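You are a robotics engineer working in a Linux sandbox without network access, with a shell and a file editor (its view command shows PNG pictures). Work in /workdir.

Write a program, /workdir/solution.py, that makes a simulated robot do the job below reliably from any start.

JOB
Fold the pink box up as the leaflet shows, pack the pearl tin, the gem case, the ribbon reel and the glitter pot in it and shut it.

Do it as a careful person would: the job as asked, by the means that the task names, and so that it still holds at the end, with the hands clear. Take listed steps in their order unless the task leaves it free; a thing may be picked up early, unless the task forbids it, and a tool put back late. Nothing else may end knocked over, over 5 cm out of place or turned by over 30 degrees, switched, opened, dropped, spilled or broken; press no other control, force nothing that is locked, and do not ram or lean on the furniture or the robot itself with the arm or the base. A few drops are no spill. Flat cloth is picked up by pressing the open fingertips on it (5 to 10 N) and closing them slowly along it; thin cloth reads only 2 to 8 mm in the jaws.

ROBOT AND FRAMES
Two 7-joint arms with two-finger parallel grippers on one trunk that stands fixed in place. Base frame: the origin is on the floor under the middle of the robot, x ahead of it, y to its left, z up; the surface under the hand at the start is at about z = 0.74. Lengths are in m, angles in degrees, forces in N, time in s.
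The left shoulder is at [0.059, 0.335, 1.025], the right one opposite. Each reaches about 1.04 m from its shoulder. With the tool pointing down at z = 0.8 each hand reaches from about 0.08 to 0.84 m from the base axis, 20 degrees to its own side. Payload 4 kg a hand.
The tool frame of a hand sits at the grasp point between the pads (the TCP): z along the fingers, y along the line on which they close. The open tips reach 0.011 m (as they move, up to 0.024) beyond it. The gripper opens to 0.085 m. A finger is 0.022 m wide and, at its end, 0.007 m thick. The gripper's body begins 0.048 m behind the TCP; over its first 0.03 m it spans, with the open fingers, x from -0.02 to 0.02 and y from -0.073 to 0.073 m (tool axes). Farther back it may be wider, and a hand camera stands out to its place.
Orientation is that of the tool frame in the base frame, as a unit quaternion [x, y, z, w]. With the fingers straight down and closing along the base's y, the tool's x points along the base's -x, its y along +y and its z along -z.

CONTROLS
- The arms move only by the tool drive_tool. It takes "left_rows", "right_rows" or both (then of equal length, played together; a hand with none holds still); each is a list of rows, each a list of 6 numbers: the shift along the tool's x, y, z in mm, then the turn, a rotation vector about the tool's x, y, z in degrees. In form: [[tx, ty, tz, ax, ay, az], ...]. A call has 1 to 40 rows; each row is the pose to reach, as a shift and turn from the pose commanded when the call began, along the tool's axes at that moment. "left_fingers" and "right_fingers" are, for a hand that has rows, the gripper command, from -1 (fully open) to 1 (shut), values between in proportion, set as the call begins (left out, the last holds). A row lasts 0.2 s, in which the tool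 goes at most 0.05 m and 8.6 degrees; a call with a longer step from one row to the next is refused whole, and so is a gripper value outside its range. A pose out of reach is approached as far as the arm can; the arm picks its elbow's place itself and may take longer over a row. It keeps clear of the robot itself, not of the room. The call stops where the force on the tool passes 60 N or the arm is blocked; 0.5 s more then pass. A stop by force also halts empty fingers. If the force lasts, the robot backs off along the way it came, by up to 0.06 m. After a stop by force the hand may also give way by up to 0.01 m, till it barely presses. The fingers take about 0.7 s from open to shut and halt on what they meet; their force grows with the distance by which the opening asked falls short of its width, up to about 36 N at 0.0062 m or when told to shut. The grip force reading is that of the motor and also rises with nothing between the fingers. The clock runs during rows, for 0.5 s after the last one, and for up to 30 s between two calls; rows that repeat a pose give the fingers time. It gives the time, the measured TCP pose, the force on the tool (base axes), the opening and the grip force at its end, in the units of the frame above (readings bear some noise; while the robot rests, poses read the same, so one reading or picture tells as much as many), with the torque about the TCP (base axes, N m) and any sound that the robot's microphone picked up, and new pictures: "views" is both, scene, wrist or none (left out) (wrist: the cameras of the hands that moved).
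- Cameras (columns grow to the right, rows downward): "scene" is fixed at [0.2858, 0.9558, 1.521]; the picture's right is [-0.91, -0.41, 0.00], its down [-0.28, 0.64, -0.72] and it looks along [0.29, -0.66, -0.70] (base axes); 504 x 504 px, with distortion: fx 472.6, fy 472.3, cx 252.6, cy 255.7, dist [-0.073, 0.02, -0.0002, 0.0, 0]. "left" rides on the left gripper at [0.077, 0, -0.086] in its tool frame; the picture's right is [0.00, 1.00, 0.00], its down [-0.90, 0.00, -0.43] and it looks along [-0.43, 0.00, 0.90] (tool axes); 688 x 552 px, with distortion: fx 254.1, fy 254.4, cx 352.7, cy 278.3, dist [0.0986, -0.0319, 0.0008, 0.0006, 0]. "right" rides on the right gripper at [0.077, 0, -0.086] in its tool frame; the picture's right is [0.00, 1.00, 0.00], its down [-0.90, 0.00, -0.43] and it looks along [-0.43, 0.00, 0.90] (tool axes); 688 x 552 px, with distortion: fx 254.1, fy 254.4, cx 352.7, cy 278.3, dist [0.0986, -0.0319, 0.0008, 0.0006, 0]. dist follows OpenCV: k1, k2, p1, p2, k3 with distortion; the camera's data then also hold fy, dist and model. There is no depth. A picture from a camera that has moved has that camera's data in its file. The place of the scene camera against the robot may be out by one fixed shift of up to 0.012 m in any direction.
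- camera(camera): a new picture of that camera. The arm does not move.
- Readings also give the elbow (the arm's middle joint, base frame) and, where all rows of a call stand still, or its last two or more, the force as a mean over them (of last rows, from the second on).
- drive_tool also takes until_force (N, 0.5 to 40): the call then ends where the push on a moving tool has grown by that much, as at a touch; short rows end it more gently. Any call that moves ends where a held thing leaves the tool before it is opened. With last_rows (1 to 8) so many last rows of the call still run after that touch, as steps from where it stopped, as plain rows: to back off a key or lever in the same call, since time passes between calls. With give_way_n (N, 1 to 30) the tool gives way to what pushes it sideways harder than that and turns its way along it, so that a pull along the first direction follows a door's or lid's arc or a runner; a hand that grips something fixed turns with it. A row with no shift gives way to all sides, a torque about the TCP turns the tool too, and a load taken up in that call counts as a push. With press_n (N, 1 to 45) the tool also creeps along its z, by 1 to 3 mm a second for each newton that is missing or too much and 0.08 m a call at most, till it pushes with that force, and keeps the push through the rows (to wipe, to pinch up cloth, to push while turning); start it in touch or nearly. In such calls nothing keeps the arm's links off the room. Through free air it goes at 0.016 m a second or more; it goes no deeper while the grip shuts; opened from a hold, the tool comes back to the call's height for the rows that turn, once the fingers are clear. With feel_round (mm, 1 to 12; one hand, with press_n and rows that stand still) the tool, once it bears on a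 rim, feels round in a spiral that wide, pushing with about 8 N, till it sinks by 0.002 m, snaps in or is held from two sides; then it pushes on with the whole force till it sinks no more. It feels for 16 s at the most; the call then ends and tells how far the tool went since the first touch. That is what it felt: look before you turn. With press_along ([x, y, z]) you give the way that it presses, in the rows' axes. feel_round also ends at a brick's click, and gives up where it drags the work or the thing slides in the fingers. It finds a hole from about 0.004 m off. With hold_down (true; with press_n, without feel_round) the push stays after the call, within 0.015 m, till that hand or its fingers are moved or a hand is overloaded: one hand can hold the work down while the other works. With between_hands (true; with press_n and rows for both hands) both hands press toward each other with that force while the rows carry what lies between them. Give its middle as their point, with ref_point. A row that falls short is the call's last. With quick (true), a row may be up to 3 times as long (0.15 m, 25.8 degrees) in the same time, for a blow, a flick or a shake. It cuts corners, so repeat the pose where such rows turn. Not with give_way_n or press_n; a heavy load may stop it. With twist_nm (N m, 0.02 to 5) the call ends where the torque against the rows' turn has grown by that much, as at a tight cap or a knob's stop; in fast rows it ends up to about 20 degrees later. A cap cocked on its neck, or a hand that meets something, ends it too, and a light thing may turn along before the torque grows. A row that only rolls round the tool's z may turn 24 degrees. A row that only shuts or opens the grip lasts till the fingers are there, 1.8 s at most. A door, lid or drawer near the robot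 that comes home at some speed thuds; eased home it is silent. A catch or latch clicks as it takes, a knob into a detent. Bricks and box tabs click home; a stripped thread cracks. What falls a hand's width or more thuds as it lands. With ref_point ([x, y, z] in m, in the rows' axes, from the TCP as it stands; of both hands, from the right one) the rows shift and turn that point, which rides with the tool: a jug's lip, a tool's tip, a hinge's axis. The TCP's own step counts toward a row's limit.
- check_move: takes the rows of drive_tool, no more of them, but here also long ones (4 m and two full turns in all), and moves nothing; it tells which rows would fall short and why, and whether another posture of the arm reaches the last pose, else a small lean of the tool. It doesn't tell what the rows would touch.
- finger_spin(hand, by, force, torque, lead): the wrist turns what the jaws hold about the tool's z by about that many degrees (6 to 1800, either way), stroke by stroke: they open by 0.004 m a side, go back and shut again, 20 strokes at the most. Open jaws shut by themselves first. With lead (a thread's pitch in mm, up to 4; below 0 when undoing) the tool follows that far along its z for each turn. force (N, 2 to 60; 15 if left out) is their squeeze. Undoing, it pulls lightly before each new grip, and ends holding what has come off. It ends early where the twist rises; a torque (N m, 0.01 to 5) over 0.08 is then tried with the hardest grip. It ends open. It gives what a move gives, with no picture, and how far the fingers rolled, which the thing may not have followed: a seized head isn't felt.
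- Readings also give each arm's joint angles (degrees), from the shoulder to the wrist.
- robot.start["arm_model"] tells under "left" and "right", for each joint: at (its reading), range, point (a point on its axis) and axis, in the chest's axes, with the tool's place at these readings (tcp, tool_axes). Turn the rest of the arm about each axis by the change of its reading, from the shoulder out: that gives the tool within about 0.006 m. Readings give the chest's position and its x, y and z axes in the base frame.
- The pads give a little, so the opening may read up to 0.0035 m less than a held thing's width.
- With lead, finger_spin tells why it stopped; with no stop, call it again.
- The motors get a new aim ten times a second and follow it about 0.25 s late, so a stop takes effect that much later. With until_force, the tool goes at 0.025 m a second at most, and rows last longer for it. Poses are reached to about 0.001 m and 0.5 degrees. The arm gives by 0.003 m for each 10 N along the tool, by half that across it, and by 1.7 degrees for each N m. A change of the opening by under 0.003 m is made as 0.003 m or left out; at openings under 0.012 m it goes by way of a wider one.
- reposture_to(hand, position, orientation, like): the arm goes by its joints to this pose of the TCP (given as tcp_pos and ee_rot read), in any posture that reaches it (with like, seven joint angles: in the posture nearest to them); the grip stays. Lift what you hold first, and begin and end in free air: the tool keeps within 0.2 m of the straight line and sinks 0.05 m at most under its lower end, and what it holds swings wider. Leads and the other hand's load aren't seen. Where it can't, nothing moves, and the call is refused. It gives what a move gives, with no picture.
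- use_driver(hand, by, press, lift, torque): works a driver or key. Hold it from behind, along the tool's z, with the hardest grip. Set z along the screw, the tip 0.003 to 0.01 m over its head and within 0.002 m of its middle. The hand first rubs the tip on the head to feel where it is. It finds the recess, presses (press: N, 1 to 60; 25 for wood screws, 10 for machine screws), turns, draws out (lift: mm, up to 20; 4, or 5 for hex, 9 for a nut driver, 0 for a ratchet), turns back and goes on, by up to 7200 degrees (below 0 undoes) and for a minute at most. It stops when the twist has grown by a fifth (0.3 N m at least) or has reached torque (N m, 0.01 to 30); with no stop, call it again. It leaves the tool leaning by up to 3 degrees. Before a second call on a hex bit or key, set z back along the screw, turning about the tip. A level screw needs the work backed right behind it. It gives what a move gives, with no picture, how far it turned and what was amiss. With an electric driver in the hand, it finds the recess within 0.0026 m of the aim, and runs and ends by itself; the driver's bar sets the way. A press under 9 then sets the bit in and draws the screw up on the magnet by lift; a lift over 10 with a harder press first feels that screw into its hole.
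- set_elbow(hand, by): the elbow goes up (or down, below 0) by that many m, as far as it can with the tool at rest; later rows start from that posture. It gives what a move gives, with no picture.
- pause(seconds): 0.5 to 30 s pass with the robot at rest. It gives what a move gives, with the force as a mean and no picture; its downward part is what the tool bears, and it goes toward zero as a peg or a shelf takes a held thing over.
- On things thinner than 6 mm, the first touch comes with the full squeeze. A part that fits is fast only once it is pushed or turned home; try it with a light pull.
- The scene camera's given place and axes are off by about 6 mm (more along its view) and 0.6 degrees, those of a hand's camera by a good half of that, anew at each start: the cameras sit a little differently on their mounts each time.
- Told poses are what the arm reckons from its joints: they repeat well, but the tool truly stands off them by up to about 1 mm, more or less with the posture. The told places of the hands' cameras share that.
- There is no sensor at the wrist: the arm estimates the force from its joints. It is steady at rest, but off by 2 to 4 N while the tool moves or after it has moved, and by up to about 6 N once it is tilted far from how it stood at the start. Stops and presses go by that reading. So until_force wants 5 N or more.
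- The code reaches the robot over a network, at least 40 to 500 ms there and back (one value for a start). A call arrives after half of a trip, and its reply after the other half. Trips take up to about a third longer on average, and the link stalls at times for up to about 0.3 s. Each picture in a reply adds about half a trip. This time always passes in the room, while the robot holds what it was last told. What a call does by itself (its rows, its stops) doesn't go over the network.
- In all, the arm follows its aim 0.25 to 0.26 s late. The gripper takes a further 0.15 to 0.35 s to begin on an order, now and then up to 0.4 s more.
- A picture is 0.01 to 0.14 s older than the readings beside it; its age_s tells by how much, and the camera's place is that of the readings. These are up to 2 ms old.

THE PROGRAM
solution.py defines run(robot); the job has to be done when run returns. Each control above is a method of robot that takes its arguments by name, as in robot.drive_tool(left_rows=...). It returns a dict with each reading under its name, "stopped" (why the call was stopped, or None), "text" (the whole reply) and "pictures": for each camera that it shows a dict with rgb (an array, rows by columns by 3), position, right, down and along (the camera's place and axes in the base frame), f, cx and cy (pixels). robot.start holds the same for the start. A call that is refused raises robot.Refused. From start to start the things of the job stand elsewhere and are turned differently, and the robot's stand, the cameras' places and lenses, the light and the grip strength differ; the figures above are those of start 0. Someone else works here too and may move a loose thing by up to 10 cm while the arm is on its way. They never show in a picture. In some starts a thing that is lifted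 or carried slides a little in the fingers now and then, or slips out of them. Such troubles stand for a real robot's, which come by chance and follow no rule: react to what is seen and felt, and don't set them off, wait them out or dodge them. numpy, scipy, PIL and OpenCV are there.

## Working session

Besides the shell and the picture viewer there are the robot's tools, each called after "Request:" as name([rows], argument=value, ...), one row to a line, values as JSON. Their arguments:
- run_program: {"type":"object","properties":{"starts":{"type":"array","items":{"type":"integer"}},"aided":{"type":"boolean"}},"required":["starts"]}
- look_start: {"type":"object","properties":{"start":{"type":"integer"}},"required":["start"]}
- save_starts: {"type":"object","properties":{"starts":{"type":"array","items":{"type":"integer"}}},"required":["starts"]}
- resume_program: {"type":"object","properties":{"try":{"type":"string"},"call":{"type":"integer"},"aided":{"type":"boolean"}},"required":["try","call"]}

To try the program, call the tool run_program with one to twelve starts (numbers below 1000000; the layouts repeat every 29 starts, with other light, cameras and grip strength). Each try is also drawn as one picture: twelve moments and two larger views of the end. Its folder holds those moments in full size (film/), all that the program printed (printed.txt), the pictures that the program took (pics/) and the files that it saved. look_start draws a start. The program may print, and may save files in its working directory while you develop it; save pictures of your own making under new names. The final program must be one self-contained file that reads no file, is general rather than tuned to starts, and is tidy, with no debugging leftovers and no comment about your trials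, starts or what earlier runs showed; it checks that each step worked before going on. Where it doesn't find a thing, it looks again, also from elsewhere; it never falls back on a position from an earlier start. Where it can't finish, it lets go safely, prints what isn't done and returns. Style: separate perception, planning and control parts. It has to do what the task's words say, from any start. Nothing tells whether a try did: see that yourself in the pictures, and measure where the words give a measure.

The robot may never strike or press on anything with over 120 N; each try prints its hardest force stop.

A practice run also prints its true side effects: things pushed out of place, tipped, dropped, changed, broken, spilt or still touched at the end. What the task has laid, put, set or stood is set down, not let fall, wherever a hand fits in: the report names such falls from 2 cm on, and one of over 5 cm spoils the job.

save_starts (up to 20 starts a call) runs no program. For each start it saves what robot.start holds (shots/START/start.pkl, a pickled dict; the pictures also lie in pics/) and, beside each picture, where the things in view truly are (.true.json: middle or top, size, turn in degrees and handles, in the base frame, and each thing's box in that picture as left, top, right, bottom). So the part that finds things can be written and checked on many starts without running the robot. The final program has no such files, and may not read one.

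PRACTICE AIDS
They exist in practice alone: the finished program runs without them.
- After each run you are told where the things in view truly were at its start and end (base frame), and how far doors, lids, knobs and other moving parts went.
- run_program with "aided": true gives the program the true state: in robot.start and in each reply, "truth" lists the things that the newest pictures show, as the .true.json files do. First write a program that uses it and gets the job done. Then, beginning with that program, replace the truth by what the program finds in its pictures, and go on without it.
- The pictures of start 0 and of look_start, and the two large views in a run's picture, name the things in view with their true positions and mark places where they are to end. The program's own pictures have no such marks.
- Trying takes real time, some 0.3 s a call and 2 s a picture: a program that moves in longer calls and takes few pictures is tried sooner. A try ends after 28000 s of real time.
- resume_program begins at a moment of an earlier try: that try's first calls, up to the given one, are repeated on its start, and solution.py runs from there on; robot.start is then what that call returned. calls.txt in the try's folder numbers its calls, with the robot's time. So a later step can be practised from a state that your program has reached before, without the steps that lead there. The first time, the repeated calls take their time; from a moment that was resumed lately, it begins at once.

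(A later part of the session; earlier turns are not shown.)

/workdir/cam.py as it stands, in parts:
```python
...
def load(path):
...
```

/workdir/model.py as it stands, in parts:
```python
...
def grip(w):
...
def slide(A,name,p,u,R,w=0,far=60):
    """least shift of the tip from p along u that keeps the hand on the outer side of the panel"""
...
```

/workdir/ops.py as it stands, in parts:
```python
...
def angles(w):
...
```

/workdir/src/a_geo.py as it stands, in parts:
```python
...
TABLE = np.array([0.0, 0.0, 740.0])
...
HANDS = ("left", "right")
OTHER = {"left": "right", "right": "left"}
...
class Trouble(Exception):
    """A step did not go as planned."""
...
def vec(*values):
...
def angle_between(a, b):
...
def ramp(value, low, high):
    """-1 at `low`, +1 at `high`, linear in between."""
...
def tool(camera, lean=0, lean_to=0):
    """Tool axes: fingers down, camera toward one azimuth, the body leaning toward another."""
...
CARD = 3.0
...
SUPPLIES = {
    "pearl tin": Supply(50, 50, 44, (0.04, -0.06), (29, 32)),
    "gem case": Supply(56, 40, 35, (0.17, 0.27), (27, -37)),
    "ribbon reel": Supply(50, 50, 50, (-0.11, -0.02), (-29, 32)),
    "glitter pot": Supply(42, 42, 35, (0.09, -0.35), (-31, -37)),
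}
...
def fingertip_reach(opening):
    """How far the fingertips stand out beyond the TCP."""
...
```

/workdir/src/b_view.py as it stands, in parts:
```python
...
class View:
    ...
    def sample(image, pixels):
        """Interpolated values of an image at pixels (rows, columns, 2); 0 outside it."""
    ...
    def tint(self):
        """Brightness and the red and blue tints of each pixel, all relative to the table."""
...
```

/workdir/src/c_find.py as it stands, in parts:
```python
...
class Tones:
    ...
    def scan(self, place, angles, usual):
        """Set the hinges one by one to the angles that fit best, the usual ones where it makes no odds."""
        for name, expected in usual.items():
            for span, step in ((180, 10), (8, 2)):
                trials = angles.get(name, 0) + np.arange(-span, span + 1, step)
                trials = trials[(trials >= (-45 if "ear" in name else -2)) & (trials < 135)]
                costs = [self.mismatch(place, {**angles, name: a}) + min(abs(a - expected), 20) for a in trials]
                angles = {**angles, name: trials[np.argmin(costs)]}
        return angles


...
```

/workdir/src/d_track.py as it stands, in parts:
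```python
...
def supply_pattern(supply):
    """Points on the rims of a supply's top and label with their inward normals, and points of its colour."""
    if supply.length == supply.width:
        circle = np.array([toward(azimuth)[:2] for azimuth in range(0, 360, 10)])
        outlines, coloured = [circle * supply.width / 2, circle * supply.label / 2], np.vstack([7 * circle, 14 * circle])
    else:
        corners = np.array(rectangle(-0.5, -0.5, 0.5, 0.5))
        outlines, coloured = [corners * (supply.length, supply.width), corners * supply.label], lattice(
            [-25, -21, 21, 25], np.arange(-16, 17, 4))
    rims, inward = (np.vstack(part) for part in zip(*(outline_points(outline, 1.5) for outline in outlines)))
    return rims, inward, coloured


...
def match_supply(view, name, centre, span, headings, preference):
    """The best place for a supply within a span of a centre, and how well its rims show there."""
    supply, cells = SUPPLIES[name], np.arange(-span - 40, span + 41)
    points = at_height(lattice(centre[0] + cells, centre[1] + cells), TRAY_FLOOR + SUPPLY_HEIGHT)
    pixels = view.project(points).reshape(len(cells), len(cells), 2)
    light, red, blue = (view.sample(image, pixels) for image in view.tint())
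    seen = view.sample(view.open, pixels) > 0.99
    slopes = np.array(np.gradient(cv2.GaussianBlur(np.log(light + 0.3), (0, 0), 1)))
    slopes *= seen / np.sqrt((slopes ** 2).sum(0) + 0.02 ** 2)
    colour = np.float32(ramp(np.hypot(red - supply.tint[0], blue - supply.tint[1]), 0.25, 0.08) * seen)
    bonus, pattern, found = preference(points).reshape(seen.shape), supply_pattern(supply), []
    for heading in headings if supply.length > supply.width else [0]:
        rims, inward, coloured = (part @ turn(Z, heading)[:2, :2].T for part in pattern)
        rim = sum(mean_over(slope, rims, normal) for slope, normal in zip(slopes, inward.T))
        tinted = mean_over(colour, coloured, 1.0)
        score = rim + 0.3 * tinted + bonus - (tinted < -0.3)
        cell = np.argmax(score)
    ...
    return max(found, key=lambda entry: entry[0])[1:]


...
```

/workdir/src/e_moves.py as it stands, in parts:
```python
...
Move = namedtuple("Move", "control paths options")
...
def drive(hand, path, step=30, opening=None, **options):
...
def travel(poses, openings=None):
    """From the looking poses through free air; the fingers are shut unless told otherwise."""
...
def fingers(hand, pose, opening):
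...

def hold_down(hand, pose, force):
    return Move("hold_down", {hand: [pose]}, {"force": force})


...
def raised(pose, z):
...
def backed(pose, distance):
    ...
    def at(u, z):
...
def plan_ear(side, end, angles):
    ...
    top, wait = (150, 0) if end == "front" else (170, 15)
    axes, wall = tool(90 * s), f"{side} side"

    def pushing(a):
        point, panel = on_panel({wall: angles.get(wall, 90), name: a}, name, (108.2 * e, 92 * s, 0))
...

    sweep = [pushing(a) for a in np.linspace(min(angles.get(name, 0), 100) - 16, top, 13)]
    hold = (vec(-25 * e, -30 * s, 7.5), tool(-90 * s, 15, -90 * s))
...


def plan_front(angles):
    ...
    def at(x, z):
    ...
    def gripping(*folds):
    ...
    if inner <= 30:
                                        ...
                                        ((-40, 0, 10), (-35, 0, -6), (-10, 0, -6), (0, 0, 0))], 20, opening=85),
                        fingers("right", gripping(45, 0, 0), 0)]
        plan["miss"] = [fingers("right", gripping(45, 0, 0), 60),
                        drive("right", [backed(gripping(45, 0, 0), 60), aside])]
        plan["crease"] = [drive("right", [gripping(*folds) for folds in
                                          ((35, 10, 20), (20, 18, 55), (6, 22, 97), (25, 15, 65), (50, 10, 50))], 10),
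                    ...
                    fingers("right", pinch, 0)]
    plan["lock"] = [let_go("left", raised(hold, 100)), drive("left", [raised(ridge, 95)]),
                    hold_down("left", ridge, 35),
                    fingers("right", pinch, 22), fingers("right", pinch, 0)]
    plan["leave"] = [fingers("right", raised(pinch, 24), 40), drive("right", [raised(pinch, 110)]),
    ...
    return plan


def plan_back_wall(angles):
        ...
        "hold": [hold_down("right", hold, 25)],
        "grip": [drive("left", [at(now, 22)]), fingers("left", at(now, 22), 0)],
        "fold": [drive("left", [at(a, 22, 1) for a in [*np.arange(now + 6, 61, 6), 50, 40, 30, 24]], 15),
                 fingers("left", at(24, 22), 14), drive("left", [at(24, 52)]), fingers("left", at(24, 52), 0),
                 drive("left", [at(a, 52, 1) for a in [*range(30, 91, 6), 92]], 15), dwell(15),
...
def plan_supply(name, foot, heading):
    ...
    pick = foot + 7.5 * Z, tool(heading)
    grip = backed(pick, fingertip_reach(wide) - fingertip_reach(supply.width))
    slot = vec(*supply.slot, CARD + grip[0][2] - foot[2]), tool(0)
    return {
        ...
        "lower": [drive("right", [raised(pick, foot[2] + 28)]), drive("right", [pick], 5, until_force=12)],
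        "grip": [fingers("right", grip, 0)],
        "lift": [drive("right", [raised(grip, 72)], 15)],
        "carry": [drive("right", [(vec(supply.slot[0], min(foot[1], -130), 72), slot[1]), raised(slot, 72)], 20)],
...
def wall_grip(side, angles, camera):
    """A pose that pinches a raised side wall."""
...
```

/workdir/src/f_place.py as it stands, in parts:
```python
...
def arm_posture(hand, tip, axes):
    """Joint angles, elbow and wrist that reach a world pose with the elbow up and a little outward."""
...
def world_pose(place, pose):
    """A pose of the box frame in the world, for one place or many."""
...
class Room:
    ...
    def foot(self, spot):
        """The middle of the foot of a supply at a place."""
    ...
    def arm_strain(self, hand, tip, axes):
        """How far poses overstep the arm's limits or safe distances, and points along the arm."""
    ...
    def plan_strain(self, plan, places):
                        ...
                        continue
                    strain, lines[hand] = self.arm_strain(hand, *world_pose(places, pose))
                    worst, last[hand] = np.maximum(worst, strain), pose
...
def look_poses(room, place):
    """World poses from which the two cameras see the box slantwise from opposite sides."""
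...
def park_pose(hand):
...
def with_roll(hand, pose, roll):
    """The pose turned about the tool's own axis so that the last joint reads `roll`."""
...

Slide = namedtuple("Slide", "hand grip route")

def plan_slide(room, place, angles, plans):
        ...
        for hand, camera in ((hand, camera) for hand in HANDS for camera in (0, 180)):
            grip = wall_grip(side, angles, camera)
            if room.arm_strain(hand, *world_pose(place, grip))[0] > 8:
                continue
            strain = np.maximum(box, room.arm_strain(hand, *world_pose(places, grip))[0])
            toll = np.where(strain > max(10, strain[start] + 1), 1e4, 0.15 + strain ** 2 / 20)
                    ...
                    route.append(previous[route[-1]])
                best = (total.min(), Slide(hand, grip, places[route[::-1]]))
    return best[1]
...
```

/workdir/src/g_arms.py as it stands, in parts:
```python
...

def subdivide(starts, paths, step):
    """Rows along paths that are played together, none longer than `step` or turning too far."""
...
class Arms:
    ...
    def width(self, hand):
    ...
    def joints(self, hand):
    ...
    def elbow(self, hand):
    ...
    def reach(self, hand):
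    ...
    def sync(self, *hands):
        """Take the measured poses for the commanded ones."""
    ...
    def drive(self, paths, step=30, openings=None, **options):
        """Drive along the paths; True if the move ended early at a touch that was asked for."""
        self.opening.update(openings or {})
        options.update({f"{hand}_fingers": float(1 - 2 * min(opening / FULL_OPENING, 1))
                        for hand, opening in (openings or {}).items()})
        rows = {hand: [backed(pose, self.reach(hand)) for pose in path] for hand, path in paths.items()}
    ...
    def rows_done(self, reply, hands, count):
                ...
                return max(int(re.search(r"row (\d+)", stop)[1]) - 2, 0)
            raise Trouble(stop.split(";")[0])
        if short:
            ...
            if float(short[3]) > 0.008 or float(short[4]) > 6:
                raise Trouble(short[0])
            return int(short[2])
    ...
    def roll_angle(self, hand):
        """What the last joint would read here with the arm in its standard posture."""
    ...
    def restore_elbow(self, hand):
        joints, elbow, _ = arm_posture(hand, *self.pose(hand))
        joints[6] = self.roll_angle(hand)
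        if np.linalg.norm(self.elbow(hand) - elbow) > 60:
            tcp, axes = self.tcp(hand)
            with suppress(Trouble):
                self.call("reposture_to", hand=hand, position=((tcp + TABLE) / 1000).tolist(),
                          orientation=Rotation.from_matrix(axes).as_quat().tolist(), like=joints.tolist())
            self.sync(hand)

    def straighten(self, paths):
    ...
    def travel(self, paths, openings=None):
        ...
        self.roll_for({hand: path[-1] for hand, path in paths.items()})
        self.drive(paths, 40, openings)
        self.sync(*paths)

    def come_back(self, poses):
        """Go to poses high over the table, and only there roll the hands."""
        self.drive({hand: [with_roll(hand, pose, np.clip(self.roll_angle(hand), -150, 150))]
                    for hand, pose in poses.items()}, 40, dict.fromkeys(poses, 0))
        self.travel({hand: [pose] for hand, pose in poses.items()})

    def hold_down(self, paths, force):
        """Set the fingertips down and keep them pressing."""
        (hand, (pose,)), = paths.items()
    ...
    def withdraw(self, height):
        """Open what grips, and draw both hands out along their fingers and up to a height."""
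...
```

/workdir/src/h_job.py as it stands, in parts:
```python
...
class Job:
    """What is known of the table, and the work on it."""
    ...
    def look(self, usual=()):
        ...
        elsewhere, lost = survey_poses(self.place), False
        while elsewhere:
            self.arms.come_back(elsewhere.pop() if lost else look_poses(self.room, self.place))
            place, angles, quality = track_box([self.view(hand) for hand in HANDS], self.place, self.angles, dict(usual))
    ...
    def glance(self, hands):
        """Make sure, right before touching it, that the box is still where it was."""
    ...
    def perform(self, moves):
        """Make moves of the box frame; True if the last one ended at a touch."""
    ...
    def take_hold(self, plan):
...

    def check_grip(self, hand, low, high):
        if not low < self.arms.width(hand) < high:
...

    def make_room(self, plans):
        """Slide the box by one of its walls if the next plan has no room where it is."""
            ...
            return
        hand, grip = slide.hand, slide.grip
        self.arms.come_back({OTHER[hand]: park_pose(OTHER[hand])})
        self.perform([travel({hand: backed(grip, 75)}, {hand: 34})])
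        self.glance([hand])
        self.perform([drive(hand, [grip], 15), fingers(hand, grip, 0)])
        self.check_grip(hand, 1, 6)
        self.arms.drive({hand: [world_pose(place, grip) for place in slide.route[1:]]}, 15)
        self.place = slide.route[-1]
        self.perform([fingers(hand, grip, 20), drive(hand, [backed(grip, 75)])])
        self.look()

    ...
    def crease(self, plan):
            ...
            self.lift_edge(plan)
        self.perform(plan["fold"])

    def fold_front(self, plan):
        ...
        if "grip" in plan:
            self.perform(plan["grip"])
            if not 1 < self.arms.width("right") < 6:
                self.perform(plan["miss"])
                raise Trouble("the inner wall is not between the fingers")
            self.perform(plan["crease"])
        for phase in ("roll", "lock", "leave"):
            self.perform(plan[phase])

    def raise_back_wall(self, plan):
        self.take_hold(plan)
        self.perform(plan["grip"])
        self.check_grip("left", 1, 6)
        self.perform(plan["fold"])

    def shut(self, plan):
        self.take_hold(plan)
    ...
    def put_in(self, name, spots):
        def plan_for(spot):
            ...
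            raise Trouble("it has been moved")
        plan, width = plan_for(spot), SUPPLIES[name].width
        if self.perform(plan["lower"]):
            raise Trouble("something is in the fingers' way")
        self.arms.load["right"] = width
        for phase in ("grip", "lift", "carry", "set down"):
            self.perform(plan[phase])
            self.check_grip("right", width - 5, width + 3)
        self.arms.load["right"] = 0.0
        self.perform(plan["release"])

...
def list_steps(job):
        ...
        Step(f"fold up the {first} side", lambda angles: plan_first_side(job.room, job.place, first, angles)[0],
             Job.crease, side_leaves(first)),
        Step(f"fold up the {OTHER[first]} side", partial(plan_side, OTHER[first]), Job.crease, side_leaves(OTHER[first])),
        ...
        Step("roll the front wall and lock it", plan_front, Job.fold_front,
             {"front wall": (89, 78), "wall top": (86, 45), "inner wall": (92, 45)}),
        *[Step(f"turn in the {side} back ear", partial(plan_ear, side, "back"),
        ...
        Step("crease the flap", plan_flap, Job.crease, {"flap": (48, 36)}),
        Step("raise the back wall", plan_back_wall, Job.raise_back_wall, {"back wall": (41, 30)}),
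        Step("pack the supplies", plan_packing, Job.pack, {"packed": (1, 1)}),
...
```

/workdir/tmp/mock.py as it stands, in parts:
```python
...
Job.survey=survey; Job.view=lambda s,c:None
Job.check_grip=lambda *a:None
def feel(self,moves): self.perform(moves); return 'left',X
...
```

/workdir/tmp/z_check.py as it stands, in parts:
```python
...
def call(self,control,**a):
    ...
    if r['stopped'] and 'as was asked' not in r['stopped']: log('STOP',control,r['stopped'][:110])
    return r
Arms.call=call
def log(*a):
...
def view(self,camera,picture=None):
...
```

View /workdir/tmp/v.png

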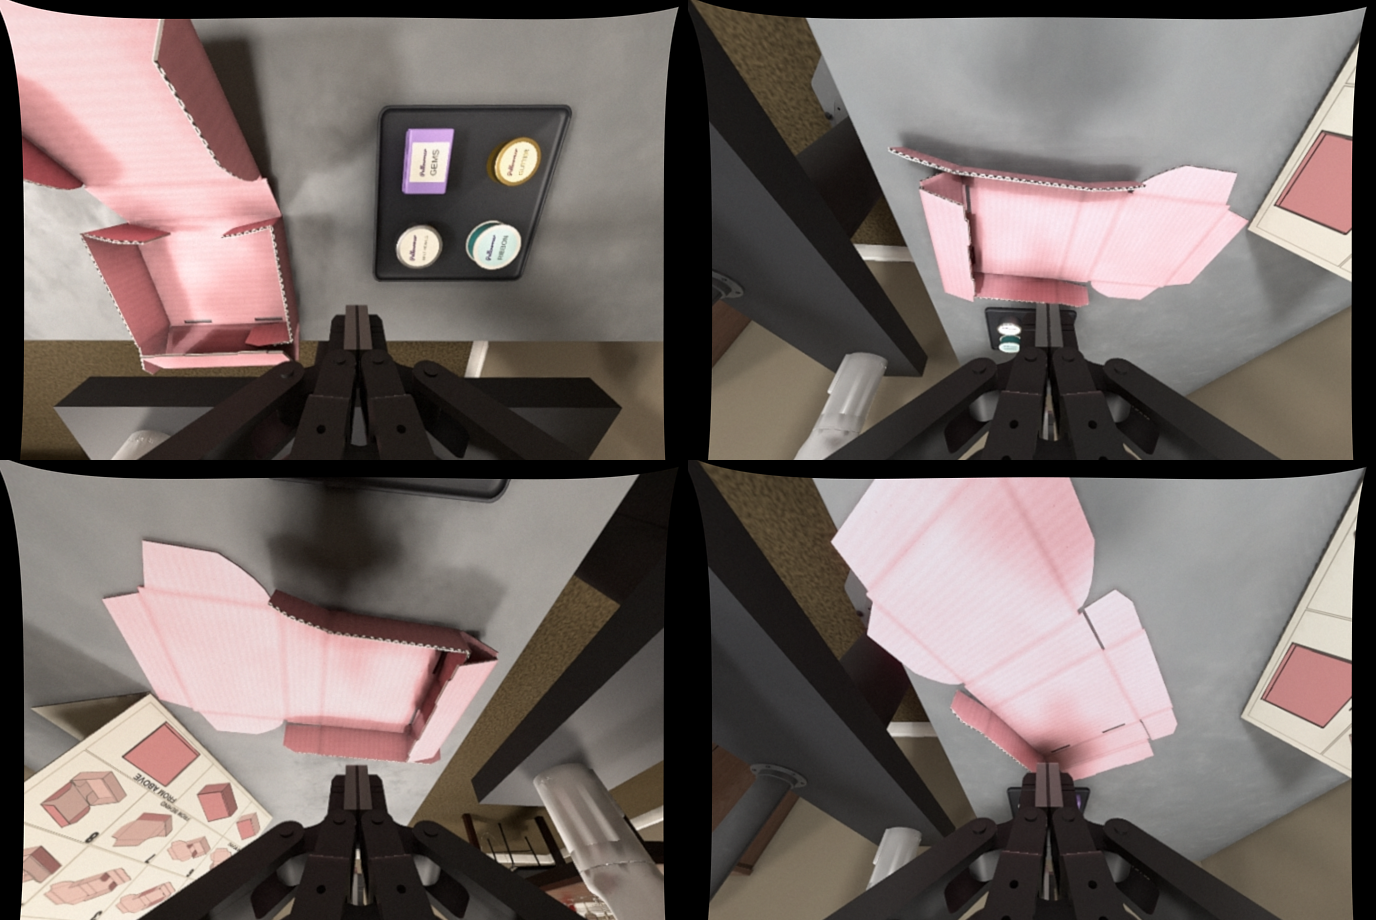

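```bash
cd /workdir && python3 - <<'E'
def sub(p,pairs):
    s=open(p).read()
    for a,b in pairs:
        assert a in s,(p,a)
        s=s.replace(a,b)
    open(p,'w').write(s)
sub('src/c_find.py',[("(trials < 135)]","(trials < expected + 35)]")])
sub('src/d_track.py',[
("np.vstack([7 * circle, 14 * circle])","np.vstack([10 * circle, 19 * circle])"),
("    colour = np.float32(ramp(np.hypot(red - supply.tint[0], blue - supply.tint[1]), 0.25, 0.08) * seen)\n",
 "    colour = np.float32(ramp(np.hypot(red - supply.tint[0], blue - supply.tint[1]), 0.25, 0.08) * seen)\n"
 "    colour = np.where(view.sample(view.rgb, pixels).max(2) > 240, np.maximum(colour, 0), colour)\n")])
sub('src/e_moves.py',[
("def hold_down(hand, pose, force):",'''def grip(hand, pose, width=CARD):
    return Move("grip", {hand: [pose]}, {"width": width})


def hold_down(hand, pose, force):'''),
("np.linspace(min(angles.get(name, 0), 100) - 16, top, 13)]","np.linspace(first, top, 13)]"),
("    axes, wall = tool(90 * s), f\"{side} side\"\n","    axes, wall = tool(90 * s), f\"{side} side\"\n    first = min(angles.get(name, 0) - 16, -36 if angles.get(name, 0) < 40 else 40)\n"),
('''                        fingers("right", gripping(45, 0, 0), 0)]
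        plan["miss"] = [fingers("right", gripping(45, 0, 0), 60),
                        drive("right", [backed(gripping(45, 0, 0), 60), aside])]
''','''                        grip("right", gripping(45, 0, 0))]
        plan["miss"] = [fingers("right", gripping(45, 0, 0), 60),
                        drive("right", [backed(gripping(45, 0, 0), 60), aside])]
'''),
('''hold_down("left", ridge, 35),
                    fingers("right", pinch, 22), fingers("right", pinch, 0)]''','''hold_down("left", ridge, 35)]
    plan["squeeze"] = [fingers("right", pinch, 22), fingers("right", pinch, 0)]'''),
('''drive("left", [raised(ridge, 95)]),
                    hold_down''','''drive("left", [raised(ridge, 95)]), hold_down'''),
('''        "grip": [drive("left", [at(now, 22)]), fingers("left", at(now, 22), 0)],
        "fold": [drive("left", [at(a, 22, 1)''','''        "fold": [drive("left", [at(now, 22)]), grip("left", at(now, 22)),
                 drive("left", [at(a, 22, 1)'''),
('''fingers("left", at(24, 52), 0),''','''grip("left", at(24, 52)),'''),
('''    grip = backed(pick, fingertip_reach(wide) - fingertip_reach(supply.width))
    slot = vec(*supply.slot, CARD + grip[0][2] - foot[2]), tool(0)''','''    held = backed(pick, fingertip_reach(wide) - fingertip_reach(supply.width))
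    slot = vec(*supply.slot, CARD + held[0][2] - foot[2]), tool(0)'''),
('''        "grip": [fingers("right", grip, 0)],
        "lift": [drive("right", [raised(grip, 72)], 15)],''','''        "grip": [grip("right", held, supply.width)],
        "lift": [drive("right", [raised(held, 72)], 15)],'''),
])
sub('src/f_place.py',[('Slide = namedtuple("Slide", "hand grip route")','Slide = namedtuple("Slide", "hand pose route")'),
("            grip = wall_grip(side, angles, camera)\n            if room.arm_strain(hand, *world_pose(place, grip))","            pose = wall_grip(side, angles, camera)\n            if room.arm_strain(hand, *world_pose(place, pose))"),
("world_pose(places, grip)","world_pose(places, pose)"),("Slide(hand, grip, ","Slide(hand, pose, ")])
sub('src/g_arms.py',[
("        self.opening.update(openings or {})\n","        self.opening.update(openings or {})\n        self.load.update({hand: 0.0 for hand in HANDS if self.opening[hand] > 0})\n"),
('''        joints, elbow, _ = arm_posture(hand, *self.pose(hand))
        joints[6] = self.roll_angle(hand)
        if np.linalg.norm(self.elbow(hand) - elbow) > 60:
            tcp, axes = self.tcp(hand)
            with suppress(Trouble):
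                self.call("reposture_to", hand=hand, position=((tcp + TABLE) / 1000).tolist(),
                          orientation=Rotation.from_matrix(axes).as_quat().tolist(), like=joints.tolist())
            self.sync(hand)
''','''        if np.linalg.norm(self.elbow(hand) - arm_posture(hand, *self.pose(hand))[1]) > 60:
            with suppress(Trouble):
                self.reposture(hand, self.pose(hand), self.roll_angle(hand))

    def reposture(self, hand, pose, roll=None):
        """Go to a pose by the joints, into the standard posture."""
        joints, (tcp, axes) = arm_posture(hand, *pose)[0], backed(pose, self.reach(hand))
        joints[6] = joints[6] if roll is None else roll
        self.call("reposture_to", hand=hand, position=((tcp + TABLE) / 1000).tolist(),
                  orientation=Rotation.from_matrix(axes).as_quat().tolist(), like=joints.tolist())
        self.sync(hand)
'''),
('''        self.drive(paths, 40, openings)
        self.sync(*paths)
''','''        try:
            self.drive(paths, 40, openings)
        except OutOfReach:
            for hand, path in paths.items():
                self.reposture(hand, path[-1])
        self.sync(*paths)
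'''),
('''        self.drive({hand: [with_roll(hand, pose, np.clip(self.roll_angle(hand), -150, 150))]
                    for hand, pose in poses.items()}, 40, dict.fromkeys(poses, 0))
''','''        try:
            self.drive({hand: [with_roll(hand, pose, np.clip(self.roll_angle(hand), -150, 150))]
                        for hand, pose in poses.items()}, 40, dict.fromkeys(poses, 0))
        except Trouble:
            self.withdraw(170)
'''),
("                raise Trouble(short[0])","                raise OutOfReach(short[0])"),
('''    def hold_down(self, paths, force):''','''    def grip(self, paths, width):
        """Shut the fingers on a thing of a known width."""
        (hand, (pose,)), = paths.items()
        self.load[hand] = width
        self.drive({hand: [pose] * 4}, openings={hand: 0})
        self.check_grip(hand)

    def check_grip(self, hand):
        if not max(self.load[hand] - 5, 1) < self.width(hand) < self.load[hand] + 3:
            raise Trouble(f"the {hand} fingers stand at {self.width(hand):.0f} mm and do not hold what they should")

    def hold_down(self, paths, force):'''),
('''def subdivide(''','''class OutOfReach(Trouble):
    """An arm cannot follow its path from the posture that it is in."""


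def subdivide('''),
('''            raise Trouble(stop.split(";")[0])''','''            raise (OutOfReach if "robot's body" in stop else Trouble)(stop.split(";")[0])'''),
])
s=open('src/h_job.py').read()
a=s.index('    def check_grip'); b=s.index('    def make_room'); s=s[:a]+s[b:]; open('src/h_job.py','w').write(s)
sub('src/h_job.py',[
('''        hand, grip = slide.hand, slide.grip
        self.arms.come_back({OTHER[hand]: park_pose(OTHER[hand])})
        self.perform([travel({hand: backed(grip, 75)}, {hand: 34})])
        self.glance([hand])
        self.perform([drive(hand, [grip], 15), fingers(hand, grip, 0)])
        self.check_grip(hand, 1, 6)
        self.arms.drive({hand: [world_pose(place, grip) for place in slide.route[1:]]}, 15)
        self.place = slide.route[-1]
        self.perform([fingers(hand, grip, 20), drive(hand, [backed(grip, 75)])])
''','''        hand, pose, route = slide
        self.arms.come_back({OTHER[hand]: park_pose(OTHER[hand])})
        self.perform([travel({hand: backed(pose, 75)}, {hand: 34})])
        self.glance([hand])
        self.perform([drive(hand, [pose], 15), grip(hand, pose)])
        try:
            self.arms.drive({hand: [world_pose(place, pose) for place in route[1:]]}, 15)
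        finally:
            tip, axes = self.arms.pose(hand)
            self.place = min(route, key=lambda place: np.linalg.norm(world_pose(place, pose)[0] - tip)
                             + angle_between(world_pose(place, pose)[1], axes))
        self.perform([fingers(hand, pose, 20), drive(hand, [backed(pose, 75)])])
'''),
('''            self.perform(plan["grip"])
            if not 1 < self.arms.width("right") < 6:
                self.perform(plan["miss"])
                raise Trouble("the inner wall is not between the fingers")
            self.perform(plan["crease"])
        for phase in ("roll", "lock", "leave"):
            self.perform(plan[phase])
''','''            try:
                self.perform(plan["grip"])
            except Trouble:
                self.perform(plan["miss"])
                raise
            self.perform(plan["crease"])
        self.arms.clicks = self.angles.get("tabs", 0)
        self.perform(plan["roll"] + plan["lock"])
        for _ in range(3):
            self.perform(plan["squeeze"])
            self.angles["tabs"] = self.arms.clicks
            if self.arms.clicks >= 2:
                break
        self.perform(plan["leave"])
'''),
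('''        self.perform(plan["grip"])
        self.check_grip("left", 1, 6)
        self.perform(plan["fold"])''','''        self.perform(plan["fold"])'''),
('''    def raise_back_wall(self, plan):
        self.take_hold(plan)
        self.perform(plan["fold"])

''',''),("Job.raise_back_wall","Job.crease"),
('''        self.arms.load["right"] = width
''',''),("plan, width = plan_for(spot), SUPPLIES[name].width","plan = plan_for(spot)"),
('''            self.check_grip("right", width - 5, width + 3)
        self.arms.load["right"] = 0.0
''','''            self.arms.check_grip("right")
'''),
('"inner wall": (92, 45)}','"inner wall": (92, 45), "tabs": (2, 1)}'),
('''        while elsewhere:
            self.arms.come_back(elsewhere.pop() if lost else look_poses(self.room, self.place))''','''        for attempt in range(5):
            self.arms.come_back(elsewhere[attempt % 3] if lost else look_poses(self.room, self.place))'''),
])
sub('tmp/z_check.py',[("    return r\nArms.call=call","    if 'out of reach' in r['text'] or control=='reposture_to': log('REACH',control,re.findall(r'\\w+ hand out of reach.*',r['text']),[np.round(self.joints(h)).tolist() for h in HANDS])\n    return r\nArms.call=call")])
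sub('tmp/mock.py',[("Job.check_grip=lambda *a:None","Arms.check_grip=lambda *a:None\n_ff=Job.perform\ndef perf(self,m): self.arms.clicks=2; return _ff(self,m)\nJob.perform=perf")])
E
grep -n "body" tmp/*.py ops*.py lib.py | head -5; grep -rh "robot's body\|robot itself" runs/*/printed.txt | sort | uniq -c | head -5
python3 build.py tmp/z_check.py; python3 tmp/mock.py 9 | tail -3; sed -i 's/for f in sorted(glob.glob(.runs.059_start\[29\]\*.rec\*_supply.pkl.))\[::2\]/for f in sorted(glob.glob(sys.argv[1]+"\/rec*_supply.pkl"))/' tmp/t_sup.py; python3 tmp/t_sup.py runs/061_start37
```

```text
      1 SHORT ["right hand out of reach, approached as far as the arm can: row 1 (row 1: the arm would meet the robot's body; short by 0.0 m and 0.0 degrees)"]
      2 SHORT ["right hand out of reach, approached as far as the arm can: row 1 (row 1: the arm would meet the robot's body; short by 0.004 m and 0.0 degrees)"]
      1 SHORT ["right hand out of reach, approached as far as the arm can: row 1 (row 1: the arm would meet the robot's body; short by 0.005 m and 0.0 degrees)"]
      1 SHORT ["right hand out of reach, approached as far as the arm can: row 1 (row 1: the arm would meet the robot's body; short by 0.027 m and 1.0 degrees)"]
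      1 STOPPED stopped in row 1 (right hand): the arm was blocked (arm near the robot's body); the commanded pose is now the measured one
1718 lines
563 [397. 134.   1.] []
624 [397. 134.   1.] ['back wall', 'lid', 'flap']
288 calls 624.2000000000003
start37/rec028 | pea [0.9 1.6] | gem [-0.1  1.6] 0 | rib [-0.1  0.6] | gli [-1.1  1.6] 2.2
start37/rec031 | pea [-0.7  2.6] | gem [-0.1  1.6] 0 | rib [-0.1  1.6] | gli [-1.1  1.6] 2.2
start37/rec034 | pea [-0.6  2.6] | gem [-0.6  1.5] 0 | rib [-0.1  1.6] | gli [-1.1  1.6] 2.3
start37/rec037 | pea [-1.7  1.5] | gem [-0.6  1.5] 0 | rib [-2.5  1.5] | gli [-1.1  1.6] 2.1
start37/rec039 | pea [-0.9  1.2] | gem [-0.9  0.2] 0 | rib [-1.7  1.1] | gli [-0.1  0.6] 2.3
start37/rec041 | pea [-1.   2.3] | gem [-1.   1.3] -3 | rib [-2.8  2.2] | gli [-1.1  2.6] 1.8
start37/rec044 | pea [-1.7  1.6] | gem [-2.7  0.5] 0 | rib [-3.5  1.5] | gli [-1.5  0.5] 2.1
```

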